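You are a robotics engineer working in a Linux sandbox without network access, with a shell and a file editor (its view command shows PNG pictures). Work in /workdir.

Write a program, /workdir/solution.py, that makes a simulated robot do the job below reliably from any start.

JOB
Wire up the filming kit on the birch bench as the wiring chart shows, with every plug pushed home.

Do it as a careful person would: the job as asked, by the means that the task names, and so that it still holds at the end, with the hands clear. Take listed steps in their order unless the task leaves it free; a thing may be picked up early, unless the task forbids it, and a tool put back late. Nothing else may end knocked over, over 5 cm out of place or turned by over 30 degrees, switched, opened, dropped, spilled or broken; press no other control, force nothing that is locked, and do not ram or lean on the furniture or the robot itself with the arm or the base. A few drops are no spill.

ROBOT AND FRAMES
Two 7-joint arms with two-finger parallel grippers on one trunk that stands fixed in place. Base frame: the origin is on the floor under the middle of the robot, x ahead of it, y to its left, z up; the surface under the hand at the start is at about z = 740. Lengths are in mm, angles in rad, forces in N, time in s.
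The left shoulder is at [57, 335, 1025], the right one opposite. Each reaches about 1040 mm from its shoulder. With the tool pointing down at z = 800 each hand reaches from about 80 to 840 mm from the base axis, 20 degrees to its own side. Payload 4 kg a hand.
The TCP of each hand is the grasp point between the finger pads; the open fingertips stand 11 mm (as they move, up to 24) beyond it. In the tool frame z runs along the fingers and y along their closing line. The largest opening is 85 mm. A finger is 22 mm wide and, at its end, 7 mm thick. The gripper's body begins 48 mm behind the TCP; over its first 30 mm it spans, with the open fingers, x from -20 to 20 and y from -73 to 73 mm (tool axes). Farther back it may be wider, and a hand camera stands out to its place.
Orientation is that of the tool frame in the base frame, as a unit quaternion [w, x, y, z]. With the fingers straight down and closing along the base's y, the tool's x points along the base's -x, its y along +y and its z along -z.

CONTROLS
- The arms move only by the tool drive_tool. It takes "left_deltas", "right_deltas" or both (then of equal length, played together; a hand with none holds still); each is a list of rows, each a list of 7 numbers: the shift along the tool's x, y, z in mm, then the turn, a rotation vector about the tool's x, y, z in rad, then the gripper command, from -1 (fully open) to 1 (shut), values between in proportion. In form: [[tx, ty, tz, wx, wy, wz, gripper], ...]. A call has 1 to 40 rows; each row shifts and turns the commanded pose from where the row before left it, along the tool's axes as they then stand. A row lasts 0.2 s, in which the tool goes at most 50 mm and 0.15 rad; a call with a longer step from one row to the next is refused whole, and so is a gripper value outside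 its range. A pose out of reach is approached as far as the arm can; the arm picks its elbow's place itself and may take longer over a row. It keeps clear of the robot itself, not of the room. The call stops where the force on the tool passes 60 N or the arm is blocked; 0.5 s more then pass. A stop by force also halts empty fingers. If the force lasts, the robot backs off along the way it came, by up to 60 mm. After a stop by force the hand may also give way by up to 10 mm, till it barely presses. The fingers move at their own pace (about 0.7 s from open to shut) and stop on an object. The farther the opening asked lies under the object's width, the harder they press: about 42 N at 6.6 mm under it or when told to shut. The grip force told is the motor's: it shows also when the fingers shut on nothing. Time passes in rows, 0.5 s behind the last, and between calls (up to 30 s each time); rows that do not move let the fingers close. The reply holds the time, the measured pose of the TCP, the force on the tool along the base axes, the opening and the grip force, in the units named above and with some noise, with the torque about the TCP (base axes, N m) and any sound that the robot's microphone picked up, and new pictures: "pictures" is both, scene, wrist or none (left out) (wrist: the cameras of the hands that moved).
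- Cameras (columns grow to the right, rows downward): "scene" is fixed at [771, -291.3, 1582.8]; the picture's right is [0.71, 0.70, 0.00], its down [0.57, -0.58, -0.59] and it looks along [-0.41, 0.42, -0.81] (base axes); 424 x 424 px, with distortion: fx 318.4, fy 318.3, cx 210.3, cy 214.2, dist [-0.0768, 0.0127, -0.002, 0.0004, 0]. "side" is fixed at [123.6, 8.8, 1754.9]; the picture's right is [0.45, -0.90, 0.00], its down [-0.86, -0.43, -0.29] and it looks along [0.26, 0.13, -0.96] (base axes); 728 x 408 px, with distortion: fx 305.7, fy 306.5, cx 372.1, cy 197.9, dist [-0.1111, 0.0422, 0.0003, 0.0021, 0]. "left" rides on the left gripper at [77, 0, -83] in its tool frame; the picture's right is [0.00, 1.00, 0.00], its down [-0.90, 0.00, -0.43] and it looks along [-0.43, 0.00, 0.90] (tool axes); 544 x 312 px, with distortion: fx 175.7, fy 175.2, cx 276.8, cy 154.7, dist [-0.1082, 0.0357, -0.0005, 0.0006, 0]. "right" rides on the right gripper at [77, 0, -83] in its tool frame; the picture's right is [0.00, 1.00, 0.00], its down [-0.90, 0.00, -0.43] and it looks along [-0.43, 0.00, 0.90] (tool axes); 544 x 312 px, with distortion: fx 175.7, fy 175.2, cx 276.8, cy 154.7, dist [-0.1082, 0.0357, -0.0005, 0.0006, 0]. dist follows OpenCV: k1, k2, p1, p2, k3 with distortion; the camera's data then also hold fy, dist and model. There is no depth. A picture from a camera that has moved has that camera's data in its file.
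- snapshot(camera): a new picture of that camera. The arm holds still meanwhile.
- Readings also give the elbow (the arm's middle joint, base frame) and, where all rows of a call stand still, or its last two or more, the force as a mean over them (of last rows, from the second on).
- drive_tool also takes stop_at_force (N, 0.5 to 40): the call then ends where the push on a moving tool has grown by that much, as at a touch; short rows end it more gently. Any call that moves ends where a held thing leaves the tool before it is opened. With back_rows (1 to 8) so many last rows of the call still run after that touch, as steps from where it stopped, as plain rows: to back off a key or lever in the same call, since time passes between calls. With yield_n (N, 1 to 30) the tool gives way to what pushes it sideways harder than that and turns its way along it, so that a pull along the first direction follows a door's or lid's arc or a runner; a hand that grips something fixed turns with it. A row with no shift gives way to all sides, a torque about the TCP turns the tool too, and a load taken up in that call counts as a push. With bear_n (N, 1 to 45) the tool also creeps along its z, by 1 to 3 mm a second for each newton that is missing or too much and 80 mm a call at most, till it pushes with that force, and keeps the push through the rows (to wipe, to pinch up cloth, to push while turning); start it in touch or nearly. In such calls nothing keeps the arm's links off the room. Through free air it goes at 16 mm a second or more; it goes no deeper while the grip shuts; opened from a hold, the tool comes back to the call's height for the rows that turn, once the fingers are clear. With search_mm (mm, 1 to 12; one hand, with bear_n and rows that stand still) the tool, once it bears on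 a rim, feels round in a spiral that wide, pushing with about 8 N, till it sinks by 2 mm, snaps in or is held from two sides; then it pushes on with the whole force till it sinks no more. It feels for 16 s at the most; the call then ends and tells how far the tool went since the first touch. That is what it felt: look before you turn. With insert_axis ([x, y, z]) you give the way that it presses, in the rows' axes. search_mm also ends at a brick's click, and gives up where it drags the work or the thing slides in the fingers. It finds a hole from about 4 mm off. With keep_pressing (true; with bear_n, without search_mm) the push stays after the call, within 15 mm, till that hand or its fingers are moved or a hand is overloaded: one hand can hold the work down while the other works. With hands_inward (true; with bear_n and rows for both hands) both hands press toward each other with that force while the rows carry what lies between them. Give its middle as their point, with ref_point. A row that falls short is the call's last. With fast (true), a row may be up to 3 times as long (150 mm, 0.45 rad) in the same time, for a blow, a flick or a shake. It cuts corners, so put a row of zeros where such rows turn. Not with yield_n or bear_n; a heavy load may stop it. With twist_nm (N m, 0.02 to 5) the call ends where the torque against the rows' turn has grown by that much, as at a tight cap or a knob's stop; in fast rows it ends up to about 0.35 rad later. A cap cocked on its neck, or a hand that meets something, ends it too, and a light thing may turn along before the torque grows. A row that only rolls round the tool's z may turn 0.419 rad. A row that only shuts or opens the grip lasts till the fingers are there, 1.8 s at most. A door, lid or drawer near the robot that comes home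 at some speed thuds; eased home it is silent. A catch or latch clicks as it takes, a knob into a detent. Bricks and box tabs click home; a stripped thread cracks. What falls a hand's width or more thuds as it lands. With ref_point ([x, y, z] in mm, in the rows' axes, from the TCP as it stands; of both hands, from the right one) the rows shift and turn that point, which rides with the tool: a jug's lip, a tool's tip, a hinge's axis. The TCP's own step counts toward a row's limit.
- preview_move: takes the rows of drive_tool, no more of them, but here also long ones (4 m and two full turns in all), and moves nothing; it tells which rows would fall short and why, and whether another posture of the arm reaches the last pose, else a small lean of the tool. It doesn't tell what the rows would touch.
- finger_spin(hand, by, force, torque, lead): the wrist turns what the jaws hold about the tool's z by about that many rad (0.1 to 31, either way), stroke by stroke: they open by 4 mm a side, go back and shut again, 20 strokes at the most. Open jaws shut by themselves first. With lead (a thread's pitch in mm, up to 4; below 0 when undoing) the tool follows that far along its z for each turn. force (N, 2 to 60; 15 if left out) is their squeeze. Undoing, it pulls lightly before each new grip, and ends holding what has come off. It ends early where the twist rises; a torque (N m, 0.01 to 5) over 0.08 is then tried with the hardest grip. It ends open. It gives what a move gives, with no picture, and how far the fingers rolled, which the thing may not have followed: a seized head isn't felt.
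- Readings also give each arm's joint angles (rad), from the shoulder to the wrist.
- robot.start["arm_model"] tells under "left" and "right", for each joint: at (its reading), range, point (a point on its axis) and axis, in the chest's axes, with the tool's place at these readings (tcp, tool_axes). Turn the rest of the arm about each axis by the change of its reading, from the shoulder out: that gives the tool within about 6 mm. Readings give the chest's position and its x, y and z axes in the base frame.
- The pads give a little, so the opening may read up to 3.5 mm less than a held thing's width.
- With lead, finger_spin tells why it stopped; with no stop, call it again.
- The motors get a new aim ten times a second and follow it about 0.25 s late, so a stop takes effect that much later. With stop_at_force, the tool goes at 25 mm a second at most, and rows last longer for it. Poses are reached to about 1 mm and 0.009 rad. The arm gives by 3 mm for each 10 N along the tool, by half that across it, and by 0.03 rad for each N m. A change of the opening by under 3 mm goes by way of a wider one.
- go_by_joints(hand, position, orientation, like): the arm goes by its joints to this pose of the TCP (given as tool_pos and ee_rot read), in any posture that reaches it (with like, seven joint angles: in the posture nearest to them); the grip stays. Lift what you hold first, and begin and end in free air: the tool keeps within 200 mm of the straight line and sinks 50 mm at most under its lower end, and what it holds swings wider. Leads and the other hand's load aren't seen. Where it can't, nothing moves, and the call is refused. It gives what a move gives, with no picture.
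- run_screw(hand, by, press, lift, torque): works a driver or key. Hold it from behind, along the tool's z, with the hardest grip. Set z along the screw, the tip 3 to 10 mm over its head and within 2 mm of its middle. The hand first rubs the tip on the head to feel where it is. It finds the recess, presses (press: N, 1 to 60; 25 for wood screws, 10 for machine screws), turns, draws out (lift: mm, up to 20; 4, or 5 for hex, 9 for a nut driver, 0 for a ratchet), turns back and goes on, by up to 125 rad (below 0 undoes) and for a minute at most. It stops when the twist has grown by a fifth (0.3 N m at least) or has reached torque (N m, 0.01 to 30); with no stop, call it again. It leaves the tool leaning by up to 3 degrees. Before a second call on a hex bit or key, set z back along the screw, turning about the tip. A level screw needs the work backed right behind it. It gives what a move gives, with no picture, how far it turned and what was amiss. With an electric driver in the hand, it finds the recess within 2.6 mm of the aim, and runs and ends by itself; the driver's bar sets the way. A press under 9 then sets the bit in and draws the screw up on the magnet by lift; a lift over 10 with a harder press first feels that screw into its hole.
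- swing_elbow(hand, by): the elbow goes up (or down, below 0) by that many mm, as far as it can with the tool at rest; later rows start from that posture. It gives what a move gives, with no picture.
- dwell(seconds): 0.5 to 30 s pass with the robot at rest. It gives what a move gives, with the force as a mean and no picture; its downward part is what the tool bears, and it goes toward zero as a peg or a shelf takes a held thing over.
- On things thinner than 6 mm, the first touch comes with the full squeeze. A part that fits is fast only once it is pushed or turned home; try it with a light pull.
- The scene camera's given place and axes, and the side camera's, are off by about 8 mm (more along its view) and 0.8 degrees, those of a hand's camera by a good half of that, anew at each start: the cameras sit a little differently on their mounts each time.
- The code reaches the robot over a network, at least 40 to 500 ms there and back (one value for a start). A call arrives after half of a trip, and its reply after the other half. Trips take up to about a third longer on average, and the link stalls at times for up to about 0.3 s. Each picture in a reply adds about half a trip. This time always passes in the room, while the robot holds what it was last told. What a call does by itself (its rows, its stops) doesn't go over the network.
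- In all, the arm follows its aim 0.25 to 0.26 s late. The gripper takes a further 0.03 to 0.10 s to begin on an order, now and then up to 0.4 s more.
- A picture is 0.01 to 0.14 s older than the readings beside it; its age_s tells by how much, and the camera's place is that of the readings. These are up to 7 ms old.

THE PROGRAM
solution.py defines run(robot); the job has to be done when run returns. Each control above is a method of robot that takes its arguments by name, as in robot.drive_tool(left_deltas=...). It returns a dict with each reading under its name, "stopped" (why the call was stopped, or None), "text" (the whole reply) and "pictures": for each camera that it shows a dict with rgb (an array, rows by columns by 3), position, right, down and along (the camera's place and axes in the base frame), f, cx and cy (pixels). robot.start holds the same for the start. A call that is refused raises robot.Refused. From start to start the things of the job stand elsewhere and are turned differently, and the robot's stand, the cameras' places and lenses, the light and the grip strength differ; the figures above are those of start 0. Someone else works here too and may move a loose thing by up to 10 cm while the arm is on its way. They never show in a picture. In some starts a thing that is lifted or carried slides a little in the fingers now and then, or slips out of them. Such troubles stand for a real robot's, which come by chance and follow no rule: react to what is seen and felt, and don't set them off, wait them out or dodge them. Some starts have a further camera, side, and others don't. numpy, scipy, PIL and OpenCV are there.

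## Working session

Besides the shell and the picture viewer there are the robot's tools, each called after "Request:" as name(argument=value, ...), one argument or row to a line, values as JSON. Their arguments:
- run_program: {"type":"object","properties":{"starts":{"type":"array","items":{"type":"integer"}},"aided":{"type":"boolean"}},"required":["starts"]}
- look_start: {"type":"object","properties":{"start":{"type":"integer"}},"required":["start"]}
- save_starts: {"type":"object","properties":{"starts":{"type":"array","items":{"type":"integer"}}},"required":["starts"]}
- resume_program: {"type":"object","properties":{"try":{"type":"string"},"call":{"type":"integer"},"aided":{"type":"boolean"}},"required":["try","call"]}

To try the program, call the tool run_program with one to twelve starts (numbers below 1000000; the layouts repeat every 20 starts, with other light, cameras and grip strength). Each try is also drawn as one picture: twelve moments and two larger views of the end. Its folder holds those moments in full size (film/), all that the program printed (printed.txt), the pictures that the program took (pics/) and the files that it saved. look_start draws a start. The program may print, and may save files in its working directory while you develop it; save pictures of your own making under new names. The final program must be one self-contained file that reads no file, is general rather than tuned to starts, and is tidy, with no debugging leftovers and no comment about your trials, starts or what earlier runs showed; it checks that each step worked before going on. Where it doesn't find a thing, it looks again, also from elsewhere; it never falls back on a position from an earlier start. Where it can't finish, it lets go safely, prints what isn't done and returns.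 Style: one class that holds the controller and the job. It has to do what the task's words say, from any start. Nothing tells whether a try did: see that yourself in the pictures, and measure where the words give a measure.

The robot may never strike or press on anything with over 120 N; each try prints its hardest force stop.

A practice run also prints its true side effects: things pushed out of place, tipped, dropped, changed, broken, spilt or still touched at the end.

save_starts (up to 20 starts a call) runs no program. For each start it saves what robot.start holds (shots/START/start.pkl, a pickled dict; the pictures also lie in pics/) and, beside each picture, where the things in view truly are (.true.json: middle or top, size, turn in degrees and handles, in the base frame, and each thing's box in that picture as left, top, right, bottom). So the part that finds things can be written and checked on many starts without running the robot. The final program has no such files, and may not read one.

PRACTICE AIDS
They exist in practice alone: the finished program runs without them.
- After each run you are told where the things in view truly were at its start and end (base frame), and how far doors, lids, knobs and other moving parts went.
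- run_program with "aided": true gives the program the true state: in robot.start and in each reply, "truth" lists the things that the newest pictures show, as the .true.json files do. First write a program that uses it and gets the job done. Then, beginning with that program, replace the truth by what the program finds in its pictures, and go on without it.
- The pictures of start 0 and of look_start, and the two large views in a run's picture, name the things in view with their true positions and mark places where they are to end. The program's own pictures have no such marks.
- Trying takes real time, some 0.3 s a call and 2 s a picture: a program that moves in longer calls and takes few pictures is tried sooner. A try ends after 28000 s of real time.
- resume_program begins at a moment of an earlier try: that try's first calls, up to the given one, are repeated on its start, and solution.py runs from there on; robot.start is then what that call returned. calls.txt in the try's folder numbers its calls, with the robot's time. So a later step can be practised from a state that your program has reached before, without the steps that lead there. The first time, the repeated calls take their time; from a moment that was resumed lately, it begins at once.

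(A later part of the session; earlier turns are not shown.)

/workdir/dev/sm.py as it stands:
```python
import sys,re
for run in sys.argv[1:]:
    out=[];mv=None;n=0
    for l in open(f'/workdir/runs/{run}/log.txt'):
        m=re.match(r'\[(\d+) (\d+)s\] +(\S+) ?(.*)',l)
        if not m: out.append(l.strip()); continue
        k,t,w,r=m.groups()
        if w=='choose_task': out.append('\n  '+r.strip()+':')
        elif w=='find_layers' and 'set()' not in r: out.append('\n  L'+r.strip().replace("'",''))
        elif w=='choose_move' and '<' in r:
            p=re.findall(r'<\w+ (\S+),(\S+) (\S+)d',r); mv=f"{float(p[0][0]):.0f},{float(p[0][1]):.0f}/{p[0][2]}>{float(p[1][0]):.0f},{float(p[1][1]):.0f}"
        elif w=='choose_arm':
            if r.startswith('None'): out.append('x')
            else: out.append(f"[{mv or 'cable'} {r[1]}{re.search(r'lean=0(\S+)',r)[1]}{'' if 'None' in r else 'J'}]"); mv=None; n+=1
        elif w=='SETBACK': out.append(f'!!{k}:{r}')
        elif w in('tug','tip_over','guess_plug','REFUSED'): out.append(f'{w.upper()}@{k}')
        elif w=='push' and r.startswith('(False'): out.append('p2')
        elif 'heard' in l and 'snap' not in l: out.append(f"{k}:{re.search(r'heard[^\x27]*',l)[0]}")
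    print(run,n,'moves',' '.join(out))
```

```bash
cd /workdir && ls && ls dev && wc -l dev/main.py && python3 dev/sm.py 015_start31 015_start33 015_start39
```

```text
dev
mk.sh
pics
runs
shots
solution.py
start0
v
ba1.pkl
ba1.py
base.py
calls.py
cam.py
core1.py
ds.pkl
ds.py
e1.py
e2.py
e3.py
e4.py
e5.py
e6.py
e7.py
ed.py
kin.py
lg.py
main.py
main_v1.py
mont.py
p1.py
pl1.py
plans.py
sm.py
sv.pkl
t1.py
t2.py
t3.py
tail.py
v1.py
v2.py
1069 dev/main.py
015_start31 34 moves 
  (blue (635 770)): [-52,242/-10>-60,355 l.15] [-78,134/-20>-85,280 r.00J] [-74,345/20>-60,530 l.00] [-39,280/-20>-85,455 l.15] [-75,530/20>-85,730 l.00] [-36,454/-40>-85,655 l.30J] 
  L{(white, red)} 
  (yellow (160 290)): [-144,82/20>-85,255 r.30] [-108,-9/-50>-85,180 r.00J] 
  L{(white, red)} 
  (white None): [-190,518/120>-60,455 l.00] [-278,369/130>-160,205 l.00] [-102,429/70>-160,305 l.00] [-171,360/80>-85,305 l.00] [-165,242/20>-85,55 r.00] x x x [cable r.30] TUG@251 [cable r.00] !!262:the fingers missed the white lead 
  L{(white, yellow)} 
  (white (-180 -55)): [cable r.00] TUG@282 [-124,93/110>-85,-70 r.00] [-81,204/100>-85,30 r.00] [-147,16/90>-85,-145 r.00] [-62,54/80>-85,-70 r.00] 
  (yellow None): [-84,129/0>-15,158 r.30] [-82,254/0>-15,337 l.15] 
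  (white None): [-66,-64/20>-15,102 r.15] [-153,-8/50>-15,0 r.15] p2 p2 !!429:the white plug did not snap into light 12 V 
  (white None): [-117,69/60>-15,0 r.15] p2 p2 !!449:the white plug did not snap into light 12 V 
  (white None): [-110,96/80>-15,0 r.15] p2 p2 !!469:the white plug did not snap into light 12 V 
  (white None): [-112,75/80>-15,0 r.15] p2 p2 !!490:the white plug did not snap into light 12 V 
  (white None): [-111,74/80>-15,0 r.15] p2 p2 !!513:the white plug did not snap into light 12 V 
  (white None): [-111,70/80>-15,0 r.15] 
  (red None): [-130,576/40>-85,505 l.00] [-80,406/10>-15,250 l.30] [-81,502/40>-15,379 l.15] 
  (blue None): [-82,656/10>-15,463 l.15] [-87,724/50>-15,559 l.15]
015_start33 21 moves 
  L{(red, white)} 
  (blue (635 770)): [-134,238/20>-85,380 l.00] [-98,140/-40>-85,305 r.00] [-81,381/0>-85,555 l.00] [-78,304/-40>-85,480 l.00] [-82,558/10>-85,730 l.00J] [-81,488/-40>-85,655 l.00J] 
  L{(red, white)} 
  (yellow None): [-50,80/0>-85,230 r.00] [-52,-22/-40>-15,158 r.15] [-80,236/10>-15,337 l.15] 
  L{(red, white)} 
  (white None): [-183,386/0>-60,205 l.00] [-136,441/30>-85,280 l.00] [-75,218/-10>-85,30 l.15] [-48,296/20>-15,102 l.15] [-84,36/-30>-15,0 r.15] 
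  (red None): [-116,333/90>-15,250 l.15] p2 p2 !!285:the red plug did not snap into mic OUT 
  (red None): [-52,256/60>-15,250 l.15] p2 p2 !!308:the red plug did not snap into mic OUT 
  (red None): [-186,328/80>-15,379 l.15] p2 [-58,304/90>-15,250 l.15] p2 p2 !!354:the red plug did not snap into mic OUT 360:heard: thud 
  (red None): [-99,348/30>-15,250 l.15] 
  (blue None): [-82,656/10>-15,463 l.15] [-80,726/50>-15,559 l.15]
015_start39 24 moves 
  (blue (160 290)): [-64,150/-10>-85,205 l.00] 
  (yellow (0 130)): [-87,-9/10>-120,30 r.00J] 
  (white (-180 -55)): [-110,344/-10>-85,155 l.00] [-84,426/50>-85,-120 r.00J] [-82,140/30>-85,-70 r.00J] 
  (red (635 770)): [-21,624/0>-85,755 l.15] [-27,514/-30>-85,655 l.30J] 
  (blue None): [-40,260/-10>-85,380 l.00] [-80,206/-20>-85,305 l.00] [-86,376/0>-15,559 l.15] [-78,310/-40>-15,463 l.15] p2 p2 !!222:the blue plug did not snap into camera VIDEO 
  (blue None): [-84,456/0>-15,463 l.15] 
  (red None): [-80,756/10>-85,705 l.00] [-80,654/10>-85,405 l.00] [-82,694/50>-85,605 l.00] [-78,405/-40>-85,330 l.00] [-84,602/40>-85,405 l.00] [-84,328/-10>-15,250 l.15] [-78,404/10>-15,379 l.15] 
  (yellow None): [-112,102/10>-85,305 l.00] [-110,36/-50>-15,158 r.15] [-81,303/20>-15,337 l.15] 
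  (white None): [-82,-74/-10>-15,102 r.15J] [-76,-129/-40>-15,0 r.15J]
```

```bash
cd /workdir && sed -n 1,420p dev/main.py
```

```text
"""Wires up the filming kit: each of the four leads joins the two sockets that the chart names.

The row of sockets is found with the hand cameras and gives the working frame: its origin is on the
bench under the light's socket, x points into the sockets, y along the row to the left and z up.
The job is a loop: survey the bench, choose one move of one plug, make it and check it.
"""
import heapq
from collections import Counter
from contextlib import suppress
from itertools import combinations, count, product
from types import SimpleNamespace as Record

import cv2
import numpy as np
from scipy.optimize import least_squares
from scipy.spatial.distance import cdist
from scipy.spatial.transform import Rotation

HANDS = ("left", "right")
AHEAD, UP = np.array([1.0, 0.0, 0.0]), np.array([0.0, 0.0, 1.0])

# The kit. Sockets: place along the row, width and height of the hole.
SOCKETS = {
    "light 12 V": (0.0, 6.8, 6.8), "hub 12 V": (102.1, 6.8, 6.8), "hub 5 V": (158.2, 13.5, 6.0),
    "mic OUT": (250.2, 4.8, 4.8), "camera POWER": (337.4, 13.5, 6.0), "camera MIC": (379.3, 4.8, 4.8),
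    "camera PHONES": (421.3, 4.8, 4.8), "camera VIDEO": (463.4, 15.4, 5.8),
    "monitor IN": (558.7, 15.4, 5.8), "monitor OUT": (602.6, 15.4, 5.8)}
CHART = {"red": ("mic OUT", "camera MIC"), "white": ("light 12 V", "hub 12 V"),
         "blue": ("camera VIDEO", "monitor IN"), "yellow": ("hub 5 V", "camera POWER")}
PLUGS = {"red": Record(wide=12, high=12, nose=14), "white": Record(wide=13, high=12, nose=10),
         "blue": Record(wide=21, high=12, nose=9), "yellow": Record(wide=17, high=10, nose=9)}
CABLE = Record(wide=4, high=4, nose=0)
HALF_BODY = 15.0
PLATE = (28.0, 24.0)
SOCKET_HEIGHT = 30.0
ROW_ENDS = (-45.0, 650.0)
ROW_TOP, FREE_OVER_ROW = 58.0, 25.0  # over the row a hand has this much room before the kit's tall parts
SLACK_SPAN = 270.0  # farther apart than this, one plug of a lead drags the other

# The bench: its height in the base frame, the wall on its left and stretches where a lead can wait.
BENCH_HEIGHT = 740.0
WALL = 965.0
WAITING = ((-180, -55), (0, 130), (160, 290), (280, 410), (450, 580), (635, 770))
MAP_STEP = 1.5
MAP_X, MAP_Y = np.meshgrid(np.arange(-369, 60, MAP_STEP), np.arange(-222, 930, MAP_STEP), indexing="ij")

# The hand.
CAMERA_AT = np.array([77.0, 0.0, -83.0])
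FINGER_ROW = 178  # the open fingers show in a hand camera's picture below this row
FINGER_END, FINGER_HALF = 24.0, 11.0
LEANS = (0.0, 0.15, 0.3, 0.45)
WRIST, ARM, ACROSS = 309.5, 700.0, 510.0  # TCP to wrist; how far a wrist goes out and a hand across
CARRY_HEIGHT = 95.0
MOST_STEPS, MOST_SETBACKS_IN_A_ROW = 70, 8


def rotation(vector):
    return cv2.Rodrigues(np.asarray(vector, float))[0]


def turn_between(axes, goal):
    """The rotation vector, in the first axes, that turns them into the second."""
    return Rotation.from_matrix(axes.T @ goal).as_rotvec()


def tool_axes(yaw=0.0, lean=0.0):
    """Fingers down, closing across the heading yaw, their tips leaning that way by lean."""
    return rotation(UP * yaw) @ rotation([0, -lean, 0]) @ np.diag([-1.0, 1.0, -1.0])


def points(x, y, z):
    return np.stack(np.broadcast_arrays(x, y, z), -1).astype(float)


def ramp(value, low, high):
    return np.clip((value - low) / (high - low), 0, 1)


def overlap(one, other):
    """The length that two stretches have in common."""
    return max(min(max(one), max(other)) - max(min(one), min(other)), 0)


def blur(image, sigma):
    return cv2.GaussianBlur(np.asarray(image, np.float32), (0, 0), sigma)


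def project(view, places):
    q = (places - view.place) @ view.axes
    depth = np.maximum(q[..., 2], 1.0)
    x, y = q[..., 0] / depth, q[..., 1] / depth
    k1, k2, p1, p2, k3 = view.dist
    r2 = np.minimum(x * x + y * y, 9.0)
    gain = 1 + r2 * (k1 + r2 * (k2 + r2 * k3))
    u = x * gain + 2 * p1 * x * y + p2 * (r2 + 2 * x * x)
    v = y * gain + p1 * (r2 + 2 * y * y) + 2 * p2 * x * y
    return np.stack([u, v], -1) * view.focal + view.centre


def sample(image, pixels):
    pixels = np.clip(pixels, -1e4, 1e4).astype(np.float32)
    return cv2.remap(image, pixels[..., 0], pixels[..., 1], cv2.INTER_LINEAR)


def steps(pose, path, step):
    """The poses, a row apart, along straight lines from pose through the poses of path."""
    place, axes = pose
    for goal, goal_axes in path:
        turn = turn_between(axes, goal_axes)
        number = int(max(np.linalg.norm(goal - place) / step, np.linalg.norm(turn) / 0.145)) + 1
        for part in np.arange(1, number + 1) / number:
            yield place + (goal - place) * part, axes @ rotation(turn * part)
        place, axes = goal, goal_axes


def cheapest_start(start, choices, reached):
    """The first action of the cheapest way to a goal; choices(state) yields (cost, action, state)."""
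    order, seen = count(), set()
    queue = [(0.0, next(order), None, start)]
    while queue:
        total, _, first, state = heapq.heappop(queue)
        if reached(state):
            return first
        if state not in seen:
            seen.add(state)
            for cost, action, after in choices(state):
                heapq.heappush(queue, (total + cost, next(order), first or action, after))
    return None


def plate_picture(across, up, socket):
    """A socket's pale plate with its dark hole, on a grid of the row's face."""
    _, wide, high = SOCKETS[socket]
    edge = abs(up[1, 0] - up[0, 0]) / 2
    plate = ramp(PLATE[0] / 2 - abs(across), -edge, edge) * ramp(PLATE[1] / 2 - abs(up), -edge, edge)
    if wide == high:
        return plate - ramp(wide / 2 - np.hypot(across, up), -edge, edge)
    return plate - ramp(wide / 2 - abs(across), -edge, edge) * ramp(high / 2 - abs(up), -edge, edge)


def plug_pattern(lead, yaw):
    """Weights that score a plug's body with its cable behind it and bare bench around it."""
    x, y = np.mgrid[-36:36.1:MAP_STEP, -36:36.1:MAP_STEP]
    x, y = x * np.cos(yaw) + y * np.sin(yaw), abs(y * np.cos(yaw) - x * np.sin(yaw))
    outside = np.maximum(abs(x) - HALF_BODY, y - PLUGS[lead].wide / 2)
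    parts = ((0.8, outside < -1), (0.2, (x < -17) & (x > -32) & (y < 2.2)), (-0.2, (x > 20) & (x < 34) & (y < 2.5)),
             (-0.7, (outside > 3.5) & (outside < 9) & ((x > 0) | (y > 6))))
    return sum(weight * part / part.sum() for weight, part in parts).astype(np.float32)


def box_distance(view, pixels, centre, axes, low, high):
    """How many pixels each pixel lies outside the outline of a box."""
    corners = project(view, centre + np.array(list(product(*zip(low, high)))) @ axes.T)
    outline = corners[cv2.convexHull(corners.astype(np.float32), returnPoints=False).ravel()]
    sides = np.roll(outline, -1, 0) - outline
    normals = sides[:, ::-1] * [1, -1] / (np.linalg.norm(sides, axis=1, keepdims=True) + 1e-9)
    return (pixels @ normals.T - (outline * normals).sum(1)).max(-1)


def plug_at(lead, x, y, yaw=0.0, size=None):
    """A plug, or a piece of another size, that lies flat on the bench."""
    size = size or PLUGS[lead]
    return Record(lead=lead, size=size, centre=np.array([x, y, size.high / 2]), yaw=yaw, socket=None, seen=True)


def plug_in(lead, socket):
    """A plug that is home in a socket."""
    plug = plug_at(lead, -HALF_BODY, SOCKETS[socket][0])
    plug.centre[2], plug.socket = SOCKET_HEIGHT, socket
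    return plug


def covers(plug, places):
    """Whether places lie so near to a plug that no other plug of its lead can be there."""
    along, across, _ = np.moveaxis((places - plug.centre) @ rotation(UP * plug.yaw), -1, 0)
    return (along > -42) & (along < 26) & (abs(across) < plug.size.wide / 2 + 6)


def has_arrived(plug, stretch):
    """Whether a plug lies in the stretch of the bench or, with no stretch, sits in a socket."""
    return stretch[0] <= plug.centre[1] <= stretch[1] if stretch else bool(plug.socket)


def is_cut(lower, upper):
    """Whether one cable is cut in two by another that lies on it, in maps of 1 mm."""
    number, labels = cv2.connectedComponents((lower > 0.7).astype(np.uint8))
    pieces = [np.argwhere(labels == label) for label in range(1, number)]
    cover = cv2.dilate(upper, np.ones((5, 5))) > 0.5
    for one, other in combinations([piece for piece in pieces if len(piece) > 45], 2):
        gaps = cdist(one, other)
        i, j = np.unravel_index(np.argmin(gaps), gaps.shape)
        if gaps[i, j] < 60 and cover[tuple(np.rint(np.linspace(one[i], other[j], 20)).astype(int).T)].mean() > 0.6:
            return True
    return False


def hold_for(plug, lean, clearance=1.2, back=3.0, room=7.0):
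    """How a hand holds a plug: its lean, its TCP from the plug's centre in the plug's axes, its opening before."""
    tip = np.array([8 * lean - back, 0.0, clearance + FINGER_HALF * np.sin(lean) - plug.size.high / 2])
    return Record(lean=lean, offset=tip - FINGER_END * tool_axes(0.0, lean)[:, 2], opening=plug.size.wide + 2 * room)


def hand_pose(plug, hold, up=0.0, back=0.0):
    """The pose of a hand that holds the plug, raised by up and drawn away from the row by back."""
    place = plug.centre + rotation(UP * plug.yaw) @ hold.offset + UP * up - AHEAD * back
    return place, tool_axes(plug.yaw, hold.lean)


def hover_pose(plug, hold):
    place, axes = hand_pose(plug, hold)
    return place - 60 * axes[:, 2], axes


def room_to_kit(plug, hold):
    """How far a hand that takes the plug stays from the kit."""
    half = hold.opening / 2
    corners = np.array([[FINGER_HALF, half + 8, FINGER_END], [FINGER_HALF, half + 8, -12], [17, half + 31, -22],
                        [20, 70, -62], [56, 30, -84], [56, 30, -120]])
    edge = np.linspace(corners[:-1], corners[1:], 6).reshape(-1, 3)
    outline = np.concatenate([edge * [x, y, 1] for x, y in product((1, -1), (1, -1))] + [points(105, [-45, 45], -85)])
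    place, axes = hand_pose(plug, hold)
    x, y, z = (place + outline @ axes.T).T
    room = np.where(z < ROW_TOP, 0.0, FREE_OVER_ROW) - x
    return np.maximum(room, np.maximum(ROW_ENDS[0] - 5 - y, y - ROW_ENDS[1] - 5)).min()


def eye_pose(x, y, z, yaw=0.0, lean=0.0):
    """The pose of a hand whose camera is at this place."""
    axes = tool_axes(yaw, lean)
    return np.array([x, y, z], float) - axes @ CAMERA_AT, axes


def carry_path(plug, goal, hold):
    """Up from the bench, across in front of the row and down to just short of the goal."""
    across = [hand_pose(plug, hold, CARRY_HEIGHT, max(plug.centre[0] + 60, 0))]
    if goal.socket:
        back = plug.size.nose + 8
        across += [hand_pose(goal, hold, CARRY_HEIGHT - SOCKET_HEIGHT, back + 30), hand_pose(goal, hold, 0, back)]
    else:
        across += [hand_pose(goal, hold, CARRY_HEIGHT), hand_pose(goal, hold, 14)]
    return [hand_pose(plug, hold, 35)] + across


class Wiring:
    """The controller and the job. A step that fails raises RuntimeError and the job looks again."""

    def __init__(self, robot):
        self.robot = robot
        self.state = robot.start
        self.arms = {hand: Record(**{key: np.array(robot.start["arm_model"][hand][key], float) for key in
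                                     ("at", "range", "point", "axis", "tcp", "tool_axes")}) for hand in HANDS}
        self.chest = np.array(robot.start["chest position"], float)
        self.grip = {hand: -1.0 for hand in HANDS}
        self.forget_row()
        self.wood = {}
        self.maps, self.plugs = {}, {}
        self.close_views = []
        self.filled, self.home, self.hopeless = set(), set(), set()
        self.held = None
        self.task = None
        self.waits, self.tips, self.misses = Counter(), Counter(), Counter()

    # ---- Moving

    def set_frame(self, frame):
        self.frame = np.array(frame, float)
        self.origin, self.turn = self.frame[:3], rotation(UP * self.frame[3])

    def pose(self, hand):
        axes = Rotation.from_quat(np.roll(self.state[hand + "_ee_rot"], -1)).as_matrix()
        return (np.array(self.state[hand + "_tool_pos"]) - self.origin) @ self.turn, self.turn.T @ axes

    def angles(self, hand):
        return np.array(self.state[hand + "_joint angles"], float)

    def shoulder(self, hand):
        return (self.chest + self.arms[hand].point[1] - self.origin) @ self.turn

    def command(self, control, **arguments):
        self.state = getattr(self.robot, control)(**arguments)
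        if self.heard("pop"):
            self.home.clear()

    def heard(self, sound):
        return any(line.startswith("heard") and sound in line for line in self.state["text"].split("\n"))

    def drive(self, paths, step=48.0, **options):
        """Moves the hands along their paths together and tells whether nothing stopped them."""
        rows = {hand: [] for hand in paths}
        for hand, path in paths.items():
            place, axes = self.pose(hand)
            for goal, goal_axes in steps((place, axes), path, step):
                rows[hand].append([*((goal - place) @ axes).tolist(), *turn_between(axes, goal_axes).tolist(), self.grip[hand]])
                place, axes = goal, goal_axes
        number = max(map(len, rows.values()))
        for hand in rows:
            rows[hand] += self.still(hand, number - len(rows[hand]))
        for first in range(0, number, 40):
            self.command("drive_tool", **{hand + "_deltas": rows[hand][first:first + 40] for hand in rows}, **options)
            if self.state["stopped"]:
                return False
        return True

    def still(self, hand, number):
        return [[0.0] * 6 + [self.grip[hand]]] * number

    def go(self, hand, path, step=48.0, within=8.0, **options):
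        """Moves one hand through free air and corrects its last pose till it is within so many mm."""
        for _ in range(4):
            if not self.drive({hand: path}, step, **options):
                raise RuntimeError(f"the {hand} hand was stopped on its way")
            miss = np.linalg.norm(self.pose(hand)[0] - path[-1][0])
            if miss < within:
                break
            path = path[-1:]
        if miss > within + 2 or np.linalg.norm(turn_between(self.pose(hand)[1], path[-1][1])) > 0.08:
            raise RuntimeError(f"the {hand} hand fell short")

    def set_opening(self, hand, opening, wait=True):
        self.grip[hand] = float(np.clip(1 - opening / 43.0, -1, 1))
        if wait:
            self.command("drive_tool", **{hand + "_deltas": self.still(hand, 1)})

    def go_by_joints(self, hand, pose, like):
        place, axes = pose
        orientation = np.roll(Rotation.from_matrix(self.turn @ axes).as_quat(), 1)
        try:
            self.command("go_by_joints", hand=hand, position=(self.origin + self.turn @ place).tolist(),
                         orientation=orientation.tolist(), like=[float(angle) for angle in like])
        except self.robot.Refused:
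            return False
        return not self.state["stopped"]

    def solve(self, hand, angles, pose, rounds):
        """Joint angles for a pose, found from the given ones as the robot would, and the joints' places."""
        arm = self.arms[hand]
        for _ in range(rounds):
            axes, shift = self.turn.T, (self.chest - self.origin) @ self.turn
            joints, directions = np.empty((7, 3)), np.empty((7, 3))
            for k, change in enumerate(angles - arm.at):
                joints[k], directions[k] = axes @ arm.point[k] + shift, axes @ arm.axis[k]
                axes = axes @ rotation(arm.axis[k] * change)
                shift = joints[k] - axes @ arm.point[k]
            place = axes @ arm.tcp + shift
            miss = np.r_[(pose[0] - place) / 300, turn_between(np.eye(3), pose[1] @ arm.tool_axes @ axes.T)]
            if abs(miss).max() < 5e-3:
                return angles, joints
            slopes = np.r_[np.cross(directions, place - joints).T / 300, directions.T]
            change = slopes.T @ np.linalg.solve(slopes @ slopes.T + 1e-3 * np.eye(6), miss)
            angles = angles + change * min(1, 0.4 / abs(change).max())
        return None, None

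    def rehearse(self, hand, angles, pose, path):
        """The joint angles at the end of a path and the strain along it; None if it can't be followed."""
        low, high = self.arms[hand].range.T
        strain = 0.0
        for goal in steps(pose, path, 45.0):
            angles, joints = self.solve(hand, angles, goal, 8)
            if angles is None:
                return None
            room = min((angles - low).min(), (high - angles).min(), angles[3] - 0.25, angles[5] - 0.15,
                       (self.wall - 90 - joints[:, 1].max()) / 200)
            if room < 0.04:
                return None
            strain = max(strain, 0.3 - room)
        return angles, strain

    def postures(self, hand, pose, swings):
        """Joint angles for a pose, with the elbow swung outward by about each of these amounts."""
        towards = pose[0] - WRIST * pose[1][:, 2] - self.shoulder(hand)
        bearing = np.arctan2(towards[1], towards[0]) + self.frame[3]
        for swing in np.multiply(swings, 1 if hand == "left" else -1):
            seed = np.array([-bearing - 0.6 * swing, 0.6, -swing, 1.7, 0.5 * swing, 1.1, np.pi])
            angles, _ = self.solve(hand, seed, pose, 40)
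            if angles is not None:
                yield (angles + np.pi) % (2 * np.pi) - np.pi

    def station(self, hand, pose):
        """A pose high above the given one and well clear of the kit, where the arm may change its posture."""
        shoulder = self.shoulder(hand)
        out = (pose[0] - shoulder) * [1, 1, 0]
        place = shoulder + out * min(1.0, 470 / np.linalg.norm(out))
        return np.array([min(place[0], -140.0), min(place[1], self.wall - 280), 280.0]), pose[1]

    def travel(self, poses):
        """Takes hands to poses high over the bench, and into their usual posture."""
        straight = {}
        for hand, pose in poses.items():
            usual = next(self.postures(hand, pose, [0.8]), None)
            end = self.rehearse(hand, self.angles(hand), self.pose(hand), [pose])
            if usual is None or (end and abs(end[0] - usual).max() < 0.7):
                straight[hand] = [pose]
                continue
            if self.pose(hand)[0][2] < 230:
                self.drive({hand: [self.station(hand, self.pose(hand))]})
            if not self.go_by_joints(hand, pose, usual):
                straight[hand] = [pose]
        if straight and not self.drive(straight):
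            raise RuntimeError("a hand was stopped on its way")

    def make_room_for(self, hand):
        """Swings the other arm outward about its shoulder."""
        other, bearing = ("right", -0.4) if hand == "left" else ("left", 0.1)
        place, axes = self.pose(other)
        out = place - self.shoulder(other)
        angle = bearing - np.arctan2(out[1], out[0])
        if angle * bearing > 0.01:
            swing = rotation(UP * angle)
            out *= [*[min(1.0, 330 / np.hypot(out[0], out[1]))] * 2, 1]
            self.go(other, [(self.shoulder(other) + swing @ out, swing @ axes)], within=30.0)

    # ---- Finding the row of sockets

    def look(self, hand):
        picture = self.robot.snapshot(camera=hand)["pictures"][hand]
        left, _, right = np.linalg.svd(np.array([picture["right"], picture["down"], picture["along"]], float).T)
        view = Record(hand=hand, rgb=np.asarray(picture["rgb"], np.float32),
                      told=(np.array(picture["position"], float), left @ right), dist=picture.get("dist", [0] * 5),
                      focal=np.array([picture["f"], picture.get("fy", picture["f"])]),
                      centre=np.array([picture["cx"], picture["cy"]]))
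```

```bash
cd /workdir && sed -n 420,760p dev/main.py
```

```text
                      centre=np.array([picture["cx"], picture["cy"]]))
        view.grey = view.rgb.mean(2)
        self.place_view(view)
        return view

    def place_view(self, view):
        """Puts a view's camera into the working frame, allowing for how it sits on its mount."""
        (place, axes), mount = view.told, self.mounts[view.hand]
        view.place = (place + axes @ mount[:3] - self.origin) @ self.turn
        view.axes = self.turn.T @ axes @ rotation(mount[3:] / 100)

    def match_row(self, view):
        """The score and the frame of the best match of the whole row of plates, in a view of the base frame."""
        up, along = np.mgrid[18:-18.1:-3.0, -30:635:3.0]
        pattern = blur(sum(plate_picture(along - SOCKETS[name][0], up, name) for name in SOCKETS), 0.7)
        up, along = np.mgrid[18:-18.1:-3.0, -750:750:3.0]
        image = np.log(view.grey + 10)
        image -= blur(image, 12)
        best = (-1.0, None)
        for yaw, x in product(np.radians(np.arange(-6, 6.1, 1.5)), np.arange(430, 860, 6.0)):
            face = points(x - along * np.sin(yaw), along * np.cos(yaw), BENCH_HEIGHT + SOCKET_HEIGHT + up)
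            scores = cv2.matchTemplate(sample(image, project(view, face)), pattern, cv2.TM_CCOEFF_NORMED)[0]
            k = int(np.argmax(scores))
            if scores[k] > best[0]:
                best = (scores[k], [*face[0, k + 10, :2], BENCH_HEIGHT, yaw])
        return best

    @staticmethod
    def find_plate(view, socket, reach):
        """The pixel of a socket's middle, sought within reach of where it is expected, or None."""
        step = 0.5
        middle = np.array([0.0, SOCKETS[socket][0], SOCKET_HEIGHT])
        u, v = project(view, middle)
        if not (15 < u < view.grey.shape[1] - 15 and 10 < v < view.grey.shape[0] - 10):
            return None
        up, along = np.mgrid[14:-14.1:-step, -17:17.1:step]
        pattern = blur(plate_picture(along, up, socket), 0.8 * np.linalg.norm(middle - view.place) / view.focal[0] / step)
        up, along = np.mgrid[14 + reach:-14.1 - reach:-step, -17 - reach:17.1 + reach:step]
        patch = sample(view.grey, project(view, middle + points(0.0, along, up)))
        scores = cv2.matchTemplate(patch, pattern, cv2.TM_CCOEFF_NORMED)
        _, score, _, (i, j) = cv2.minMaxLoc(scores)
        if score < 0.88 or not (0 < i < len(scores) - 1 and 0 < j < len(scores) - 1):
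            return None
        across, down = (0.5 * (a - c) / (a - 2 * b + c - 1e-9) for a, b, c in (scores[j, i - 1:i + 2], scores[j - 1:j + 2, i]))
        return project(view, middle + [0.0, (i + across) * step - reach, reach - (j + down) * step])

    def calibrate(self, views):
        """Fits the working frame and both camera mounts to the plates; tells how many each hand saw."""
        def misses(values):
            self.set_frame(values[:4] * [1, 1, 1, 0.01])
            self.mounts = {"left": values[4:10], "right": values[10:]}
            for view in views:
                self.place_view(view)
            pixels = [(project(view, middles) - found).ravel() for view, middles, found in seen]
            return np.concatenate(pixels + [[values[2] - BENCH_HEIGHT], values[4:] / np.tile([20, 20, 20, 3, 3, 3], 2)])

        for reach in (16, 6, 3):
            seen = []
            for view in views:
                self.place_view(view)
                found = {name: self.find_plate(view, name, reach) for name in SOCKETS}
                names = [name for name in SOCKETS if found[name] is not None]
                if names:
                    seen.append((view, points(0.0, [SOCKETS[name][0] for name in names], SOCKET_HEIGHT),
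                                 np.array([found[name] for name in names])))
            start = np.r_[self.frame * [1, 1, 1, 100], self.mounts["left"], self.mounts["right"]]
            misses(least_squares(misses, start, loss="soft_l1", f_scale=0.4).x)
        return [sum(len(found) for view, _, found in seen if view.hand == hand) for hand in HANDS]

    def forget_row(self):
        """Makes the base frame the working frame, with the cameras where they are told to be."""
        self.set_frame([0.0, 0.0, 0.0, 0.0])
        self.mounts = {hand: np.zeros(6) for hand in HANDS}
        self.wall = np.inf

    def find_row(self):
        self.forget_row()
        for hand, side in zip(HANDS, (1, -1)):
            pose = np.array([400.0, 240.0 * side, 1080.0]), tool_axes()
            usual = next(self.postures(hand, pose, [0.8]))
            if abs(usual - self.angles(hand)).max() > 1.2:
                self.go_by_joints(hand, pose, usual)
        for x, y, z in ((440, 200, 960), (400, 170, 990), (470, 240, 1000), (430, 150, 930)):
            self.forget_row()
            self.drive({hand: [(np.array([x, y * side, z], float), tool_axes(0.0, 0.35))] for hand, side in zip(HANDS, (1, -1))})
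            views = [self.look(hand) for hand in HANDS]
            for _, frame in sorted(map(self.match_row, views), key=lambda match: -match[0]):
                self.set_frame(frame)
                if max(self.calibrate(views)) >= 8:
                    self.wall = WALL
                    return views
        raise RuntimeError("the row of sockets was not found")

    def measure_row(self):
        views = self.find_row()
        for left, right, x, z, yaw, lean in ((480, 120, -150, 130, 0.0, 0.25), (440, 140, -130, 150, 0.6, 0.0),
                                             (400, 100, -200, 250, 0.3, 0.0)):
            self.drive({"left": [eye_pose(x, left, z, yaw, lean)], "right": [eye_pose(x, right, z, -yaw, lean)]})
            views += [self.look(hand) for hand in HANDS]
        if min(self.calibrate(views)) < 12:
            raise RuntimeError("the sockets could not be measured")

    # ---- Finding the leads

    def look_at_leads(self, hand):
        """A view with two pictures of each lead's colour: a strict one for plugs and a keen one for cables."""
        view = self.look(hand)
        rgb = view.rgb
        if hand not in self.wood:
            bench = sample(rgb, project(view, points(*np.mgrid[-280:-30:6.0, -200:200:6.0], 0.0) + [0, view.place[1], 0]))
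            self.wood[hand] = np.median(bench[bench.min(2) > 0], 0)
        level = (rgb / self.wood[hand]).mean(2)
        r, g, b = np.moveaxis(rgb / self.wood[hand] / (level[..., None] + 0.05), 2, 0)
        scale = view.focal[0] / view.place[2]
        bare = ((abs(b - r) < 0.25) & (abs(r - g) < 0.15) & (level > 0.4))[..., None]
        filled = (blur(rgb * bare, 12 * scale) + 1e-3 * self.wood[hand]) / (blur(bare, 12 * scale)[..., None] + 1e-3)
        bench = cv2.medianBlur(np.where(bare, rgb, filled).astype(np.uint8), 2 * int(25 * scale) + 1) + np.float32(1)
        tint = rgb / bench
        cool = (tint[..., 2] - tint[..., 0]) / tint.mean(2).clip(0.2)
        bright = (rgb[..., 2] - bench[..., 2]) / np.minimum(0.4 * bench[..., 2], 250 - bench[..., 2]).clip(20)
        lit = np.minimum(ramp(bright, 0.1, 0.6), ramp(cool, 0.06, 0.2)) * ramp(tint[..., 0], 0.85, 0.97)
        shaded = ramp(cool, 0.18, 0.3) * ramp(level, 0.4, 0.55) * ramp(b - r, 0.75, 0.6)
        shaded = cv2.morphologyEx(shaded, cv2.MORPH_OPEN, np.ones((2 * int(3.5 * scale) + 3,) * 2))
        white = np.maximum(lit, shaded)
        colours = {"red": ramp(r - np.maximum(g, b) - 0.5 * np.maximum(g - b, 0), 0.12, 0.7), "white": white,
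                   "blue": ramp(b - r, 0.3, 0.85) * ramp(level, 0.1, 0.2) * ramp(tint[..., 0], 0.95, 0.75) * (1 - white),
                   "yellow": ramp(np.minimum(r, g) - b, 0.15, 0.6)}
        r, g, b = np.moveaxis(np.log(tint + 0.02), 2, 0)
        cables = {"red": ramp(r - g - 0.5 * np.maximum(g - b, 0), 0.08, 0.26) * ramp(level, 0.15, 0.25), "white": white,
                  "blue": ramp(b - r, 0.14, 0.32) * ramp(r, -0.08, -0.22) * ramp(level, 0.15, 0.25) * (1 - white),
                  "yellow": ramp(g - b - np.maximum(r - g, 0), 0.08, 0.26) * ramp(level, 0.25, 0.35)}
        view.colours = {lead: image.astype(np.float32) for lead, image in colours.items()}
        view.cables = {lead: np.maximum(image, colours[lead]).astype(np.float32) for lead, image in cables.items()}
        return view

    @staticmethod
    def nearness(view, x, y):
        """How well a view shows each place of a grid on the bench; zero where it is hidden."""
        pixels = project(view, points(x, y, 5.0))
        aside, below = abs(pixels[..., 0] - view.centre[0]), pixels[..., 1] - FINGER_ROW
        clear = ((below < 0) | (aside < 35) | (aside > 95 + 1.4 * below)) & (pixels[..., 1] > 2)
        shown = sample(np.ones_like(view.grey), pixels) * (clear & ((x < -2) | (y < ROW_ENDS[0]) | (y > ROW_ENDS[1])))
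        return shown / np.linalg.norm(points(x, y, 0.0) - view.place, axis=-1)

    @staticmethod
    def find_loose(lead, image, x, y):
        """What looks like plugs of a lead in a map of its colour, the clearest first."""
        yaws = np.radians(np.arange(-180, 180, 10))
        rows, columns = np.nonzero(cv2.blur(image, (7, 7)) > 0.45)
        if not len(rows):
            return []
        part = np.s_[max(rows.min() - 25, 0):rows.max() + 26, max(columns.min() - 25, 0):columns.max() + 26]
        x, y = x[part], y[part]
        scores = np.array([cv2.filter2D(image[part], -1, plug_pattern(lead, yaw), borderType=cv2.BORDER_CONSTANT) for yaw in yaws])
        found = []
        while len(found) < 5 and scores.max() > 0.55:
            k, i, j = np.unravel_index(np.argmax(scores), scores.shape)
            found.append(plug_at(lead, x[i, j], y[i, j], yaws[k]))
            found[-1].score = scores.max()
            scores[:, covers(found[-1], points(x, y, 0.0))] = 0
        return found

    @staticmethod
    def shows_plugged(view, lead, socket):
        top = plug_in(lead, socket).centre + points(*np.mgrid[-13:-1:2.0, -3:3.1:2.0], PLUGS[lead].high / 2)
        return sample(view.colours[lead], project(view, top)).mean() > 0.5

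    def read_views(self, views):
        """Maps the leads, each place from its nearest view, and lists the plugs of each."""
        pixels = [project(view, points(MAP_X, MAP_Y, 5.0)) for view in views]
        nearness = np.array([self.nearness(view, MAP_X, MAP_Y) for view in views])
        shares = nearness / (nearness.max(0) + 1e-9)
        for lead, sockets in CHART.items():
            self.maps[lead] = np.max([sample(view.cables[lead], at) * (share > 0.97) for view, at, share in zip(views, pixels, shares)], 0)
            plugs = [plug_in(lead, socket) for socket in sockets if socket in self.filled and self.shows_plugged(
                min(views, key=lambda view: abs(view.place[1] - SOCKETS[socket][0])), lead, socket)]
            self.home -= set(sockets) - {plug.socket for plug in plugs}
            free = np.all([(MAP_X < -45) | (abs(MAP_Y - plug.centre[1]) > 35) for plug in plugs], 0)
            loose = [plug for view, at, share in zip(views, pixels, shares) if len(plugs) < 2
                     for plug in self.find_loose(lead, sample(view.colours[lead], at) * (free & (share > 0.85)), MAP_X, MAP_Y)]
            for plug in sorted(loose, key=lambda plug: -plug.score):
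                if len(plugs) < 2 and not any(covers(other, plug.centre) for other in plugs if not other.socket):
                    plugs.append(plug)
            self.plugs[lead] = plugs

    def survey(self):
        """Looks over the bench with both hands, and again from elsewhere while a plug is missing."""
        views, self.close_views = self.close_views, []
        for hand in HANDS:
            self.set_opening(hand, 86, wait=False)
        for x, left, right, z in ((-215, 490, 100, 340), (-160, 340, -50, 260), (-290, 640, 220, 300)):
            self.travel({"left": eye_pose(x, left, z), "right": eye_pose(x, right, z)})
            views += [self.look_at_leads(hand) for hand in HANDS]
            self.read_views(views)
            if all(len(plugs) == 2 for plugs in self.plugs.values()):
                return
        for lead, plugs in self.plugs.items():
            while len(plugs) < 2:
                plugs.append(self.guess_plug(lead))

    def guess_plug(self, lead):
        """A stand-in for a hidden plug, where the lead looks thickest away from its known plug."""
        thickness = cv2.blur(self.maps[lead], (9, 9))
        for plug in self.plugs[lead]:
            thickness[np.hypot(MAP_X - plug.centre[0], MAP_Y - plug.centre[1]) < 45] = 0
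        place = np.unravel_index(np.argmax(thickness), thickness.shape)
        plug = plug_at(lead, MAP_X[place], MAP_Y[place])
        plug.seen = False
        return plug

    @staticmethod
    def fit_outline(view, plug):
        """Shifts and turns a plug till its outline fits a view; gives the misfit that is left."""
        size = plug.size
        half = np.array([HALF_BODY, size.wide / 2, size.high / 2])
        rows, columns = np.indices(view.grey.shape)
        pixels, colour = np.c_[columns.ravel(), rows.ravel()].astype(float), view.colours[plug.lead].ravel()
        near = np.linalg.norm(pixels - project(view, plug.centre), axis=1) < 60
        pixels, colour = pixels[near], colour[near]

        def posed(change):
            return plug.centre + change * [1, 1, 0], rotation(UP * (plug.yaw + change[2] / 30))

        change = np.zeros(3)
        for soft in (3.0, 1.5):
            pose = posed(change)
            body = box_distance(view, pixels, *pose, -half, half)
            ends = np.minimum(box_distance(view, pixels, *pose, [-45, -4.5, -4], [-HALF_BODY, 4.5, 4]),
                              box_distance(view, pixels, *pose, [HALF_BODY, -3, -3], [HALF_BODY + size.nose, 3, 3]))
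            used = (abs(body) < soft + 2.5) & (ends > 0)
            if used.sum() < 20:
                return 1.0
            fit = least_squares(lambda values: np.r_[
                ramp(box_distance(view, pixels[used], *posed(values), -half, half), soft, -soft) - colour[used], values / 20],
                change, loss="soft_l1", f_scale=0.3, diff_step=1e-3)
            change = fit.x
        plug.centre, plug.yaw = posed(change)[0], plug.yaw + change[2] / 30
        return abs(fit.fun).mean()

    def find_close(self, view, plug):
        """The plug as a close view shows it: flat or standing on its narrow side."""
        if plug.socket:
            found = plug_in(plug.lead, plug.socket)
        else:
            x, y = np.mgrid[-55:55:MAP_STEP, -55:55:MAP_STEP] + plug.centre[:2, None, None]
            image = sample(view.colours[plug.lead], project(view, points(x, y, 6.0)))
            near = [other for other in self.find_loose(plug.lead, image, x, y) if np.linalg.norm(other.centre - plug.centre) < 15]
            if not near:
                self.close_views = [view]
                raise RuntimeError(f"the {plug.lead} plug is not where it was seen")
            found = near[0]
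        guesses = [found]
        if not plug.socket and found.size.wide > found.size.high + 3:
            upright = Record(wide=found.size.high, high=found.size.wide, nose=found.size.nose)
            guesses.append(plug_at(plug.lead, *found.centre[:2], found.yaw, upright))
        misfit, found = min(((self.fit_outline(view, guess), guess) for guess in guesses), key=lambda fit: fit[0])
        if misfit > 0.3:
            raise RuntimeError(f"the {plug.lead} plug is not clearly seen")
        if plug.socket:
            found.centre[1], found.yaw = plug.centre[1], plug.yaw
        if abs(np.sin((found.yaw - plug.yaw) / 2)) > 0.25:
            raise RuntimeError(f"the {plug.lead} plug has turned")
        return found

    def find_layers(self, loose):
        """The pairs (upper, lower) of leads that cross, each judged from close by."""
        layers = set()
        cables = {lead: cv2.dilate(cv2.medianBlur(image, 3), np.ones((7, 7))) > 0.4 for lead, image in self.maps.items()}
        for one, other in combinations(loose, 2):
            touch = cables[one] & cables[other]
            if touch.sum() < 12:
                continue
            x, y = np.median(MAP_X[touch]), np.median(MAP_Y[touch])
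            pose = eye_pose(min(x - 25, -125), y, 190)
            hand = min(HANDS, key=lambda side: np.linalg.norm(self.shoulder(side) - pose[0]))
            self.make_room_for(hand)
            self.travel({hand: pose})
            view, grid = self.look_at_leads(hand), np.mgrid[x - 90:x + 90, y - 110:y + 110]
            maps = {lead: sample(view.cables[lead], project(view, points(*grid, 5.0))) * (self.nearness(view, *grid) > 0) for lead in (one, other)}
            layers |= {(upper, lower) for upper, lower in ((one, other), (other, one)) if is_cut(maps[lower], maps[upper])}
        return layers

    # ---- Planning

    def choose_task(self):
        """The next lead to move, and the stretch where it is to wait or None for its sockets.

        A lead is not pulled out from under another, nor plugged in over one that is still loose.
        """
        loose = [lead for lead, plugs in self.plugs.items() if not all(plug.socket for plug in plugs)]
        for lead in loose:
            if any(plug.socket for plug in self.plugs[lead]):
                return lead, None
        layers = self.find_layers(loose)
        ends = {lead: [plug.centre[1] for plug in self.plugs[lead]] for lead in loose}
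        cable = {lead: np.r_[MAP_Y[(cv2.blur(self.maps[lead], (3, 3)) > 0.4) & (MAP_X > -230)], ends[lead]] for lead in loose}
        zones = {lead: sorted(SOCKETS[socket][0] for socket in CHART[lead]) for lead in CHART}

        def burden(lead, where, low, high):
            if where != "as found":
                return 10.0 * (overlap(where, (low, high)) > 0)
            return 10.0 * any(low < y < high for y in ends[lead]) + min(((cable[lead] > low) & (cable[lead] < high)).sum() / 300, 1.5)

        def choices(state):
            done = [(low - 35, high + 35) for lead, (low, high) in zones.items() if lead not in dict(state)]
            for lead, where in state:
                others = tuple(entry for entry in state if entry[0] != lead)
                now = ends[lead] if where == "as found" else where
                for stretch in (None,) + WAITING:
                    low, high = stretch or zones[lead]
                    outside = [y for y in now if not (stretch and low <= y <= high)]
                    if not outside or (lead, stretch) in self.hopeless:
                        continue
                    way = np.mean(now), (low + high) / 2
                    heading = np.sign(way[1] - way[0])
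                    cost = len(outside) + abs(way[1] - way[0]) / 150 + (sum(overlap(way, zone) for zone in done) / 130) ** 2
                    if stretch:
                        cost += 3 * self.waits[lead] + 15 * any(overlap(stretch, zone) > 15 for zone in done)
                    for other, there in others:
                        cost += burden(other, there, low - 45, high + 45)
                        cost += 2.0 * (min(way) < np.mean(ends[other] if there == "as found" else there) < max(way))
                        if where == there == "as found" and (other, lead) in layers:
                            cost += 12.0 if (cable[other] * heading).max() > min(y * heading for y in now) else 0.5
                    yield cost, (lead, stretch), tuple(sorted(others + ((lead, stretch),))) if stretch else others

        return cheapest_start(tuple((lead, "as found") for lead in sorted(loose)), choices, lambda state: not state)

    def free_spots(self, lead):
        """Places along the bench where a plug of this lead can lie flat, with room for the fingers."""
        taken = cv2.blur(np.maximum.reduce(list(self.maps.values())), (3, 3)) > 0.3
        spots = []
        for y in np.arange(WAITING[0][0] + 10, WAITING[-1][1], 25.0):
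            beside_plug = any(abs(y - SOCKETS[socket][0]) < 45 for socket in self.filled)
            for x in (-160.0,) if beside_plug else (-85.0, -60.0, -120.0, -160.0):
                if not taken[(abs(MAP_X[:, 0] - x + 5) < 40)][:, abs(MAP_Y[0] - y) < 27].any():
                    spots.append(plug_at(lead, x, y))
                    break
        return spots

    def grips(self, plug):
        """The pairs (hand, lean) that reach a plug and keep clear of the kit there."""
```

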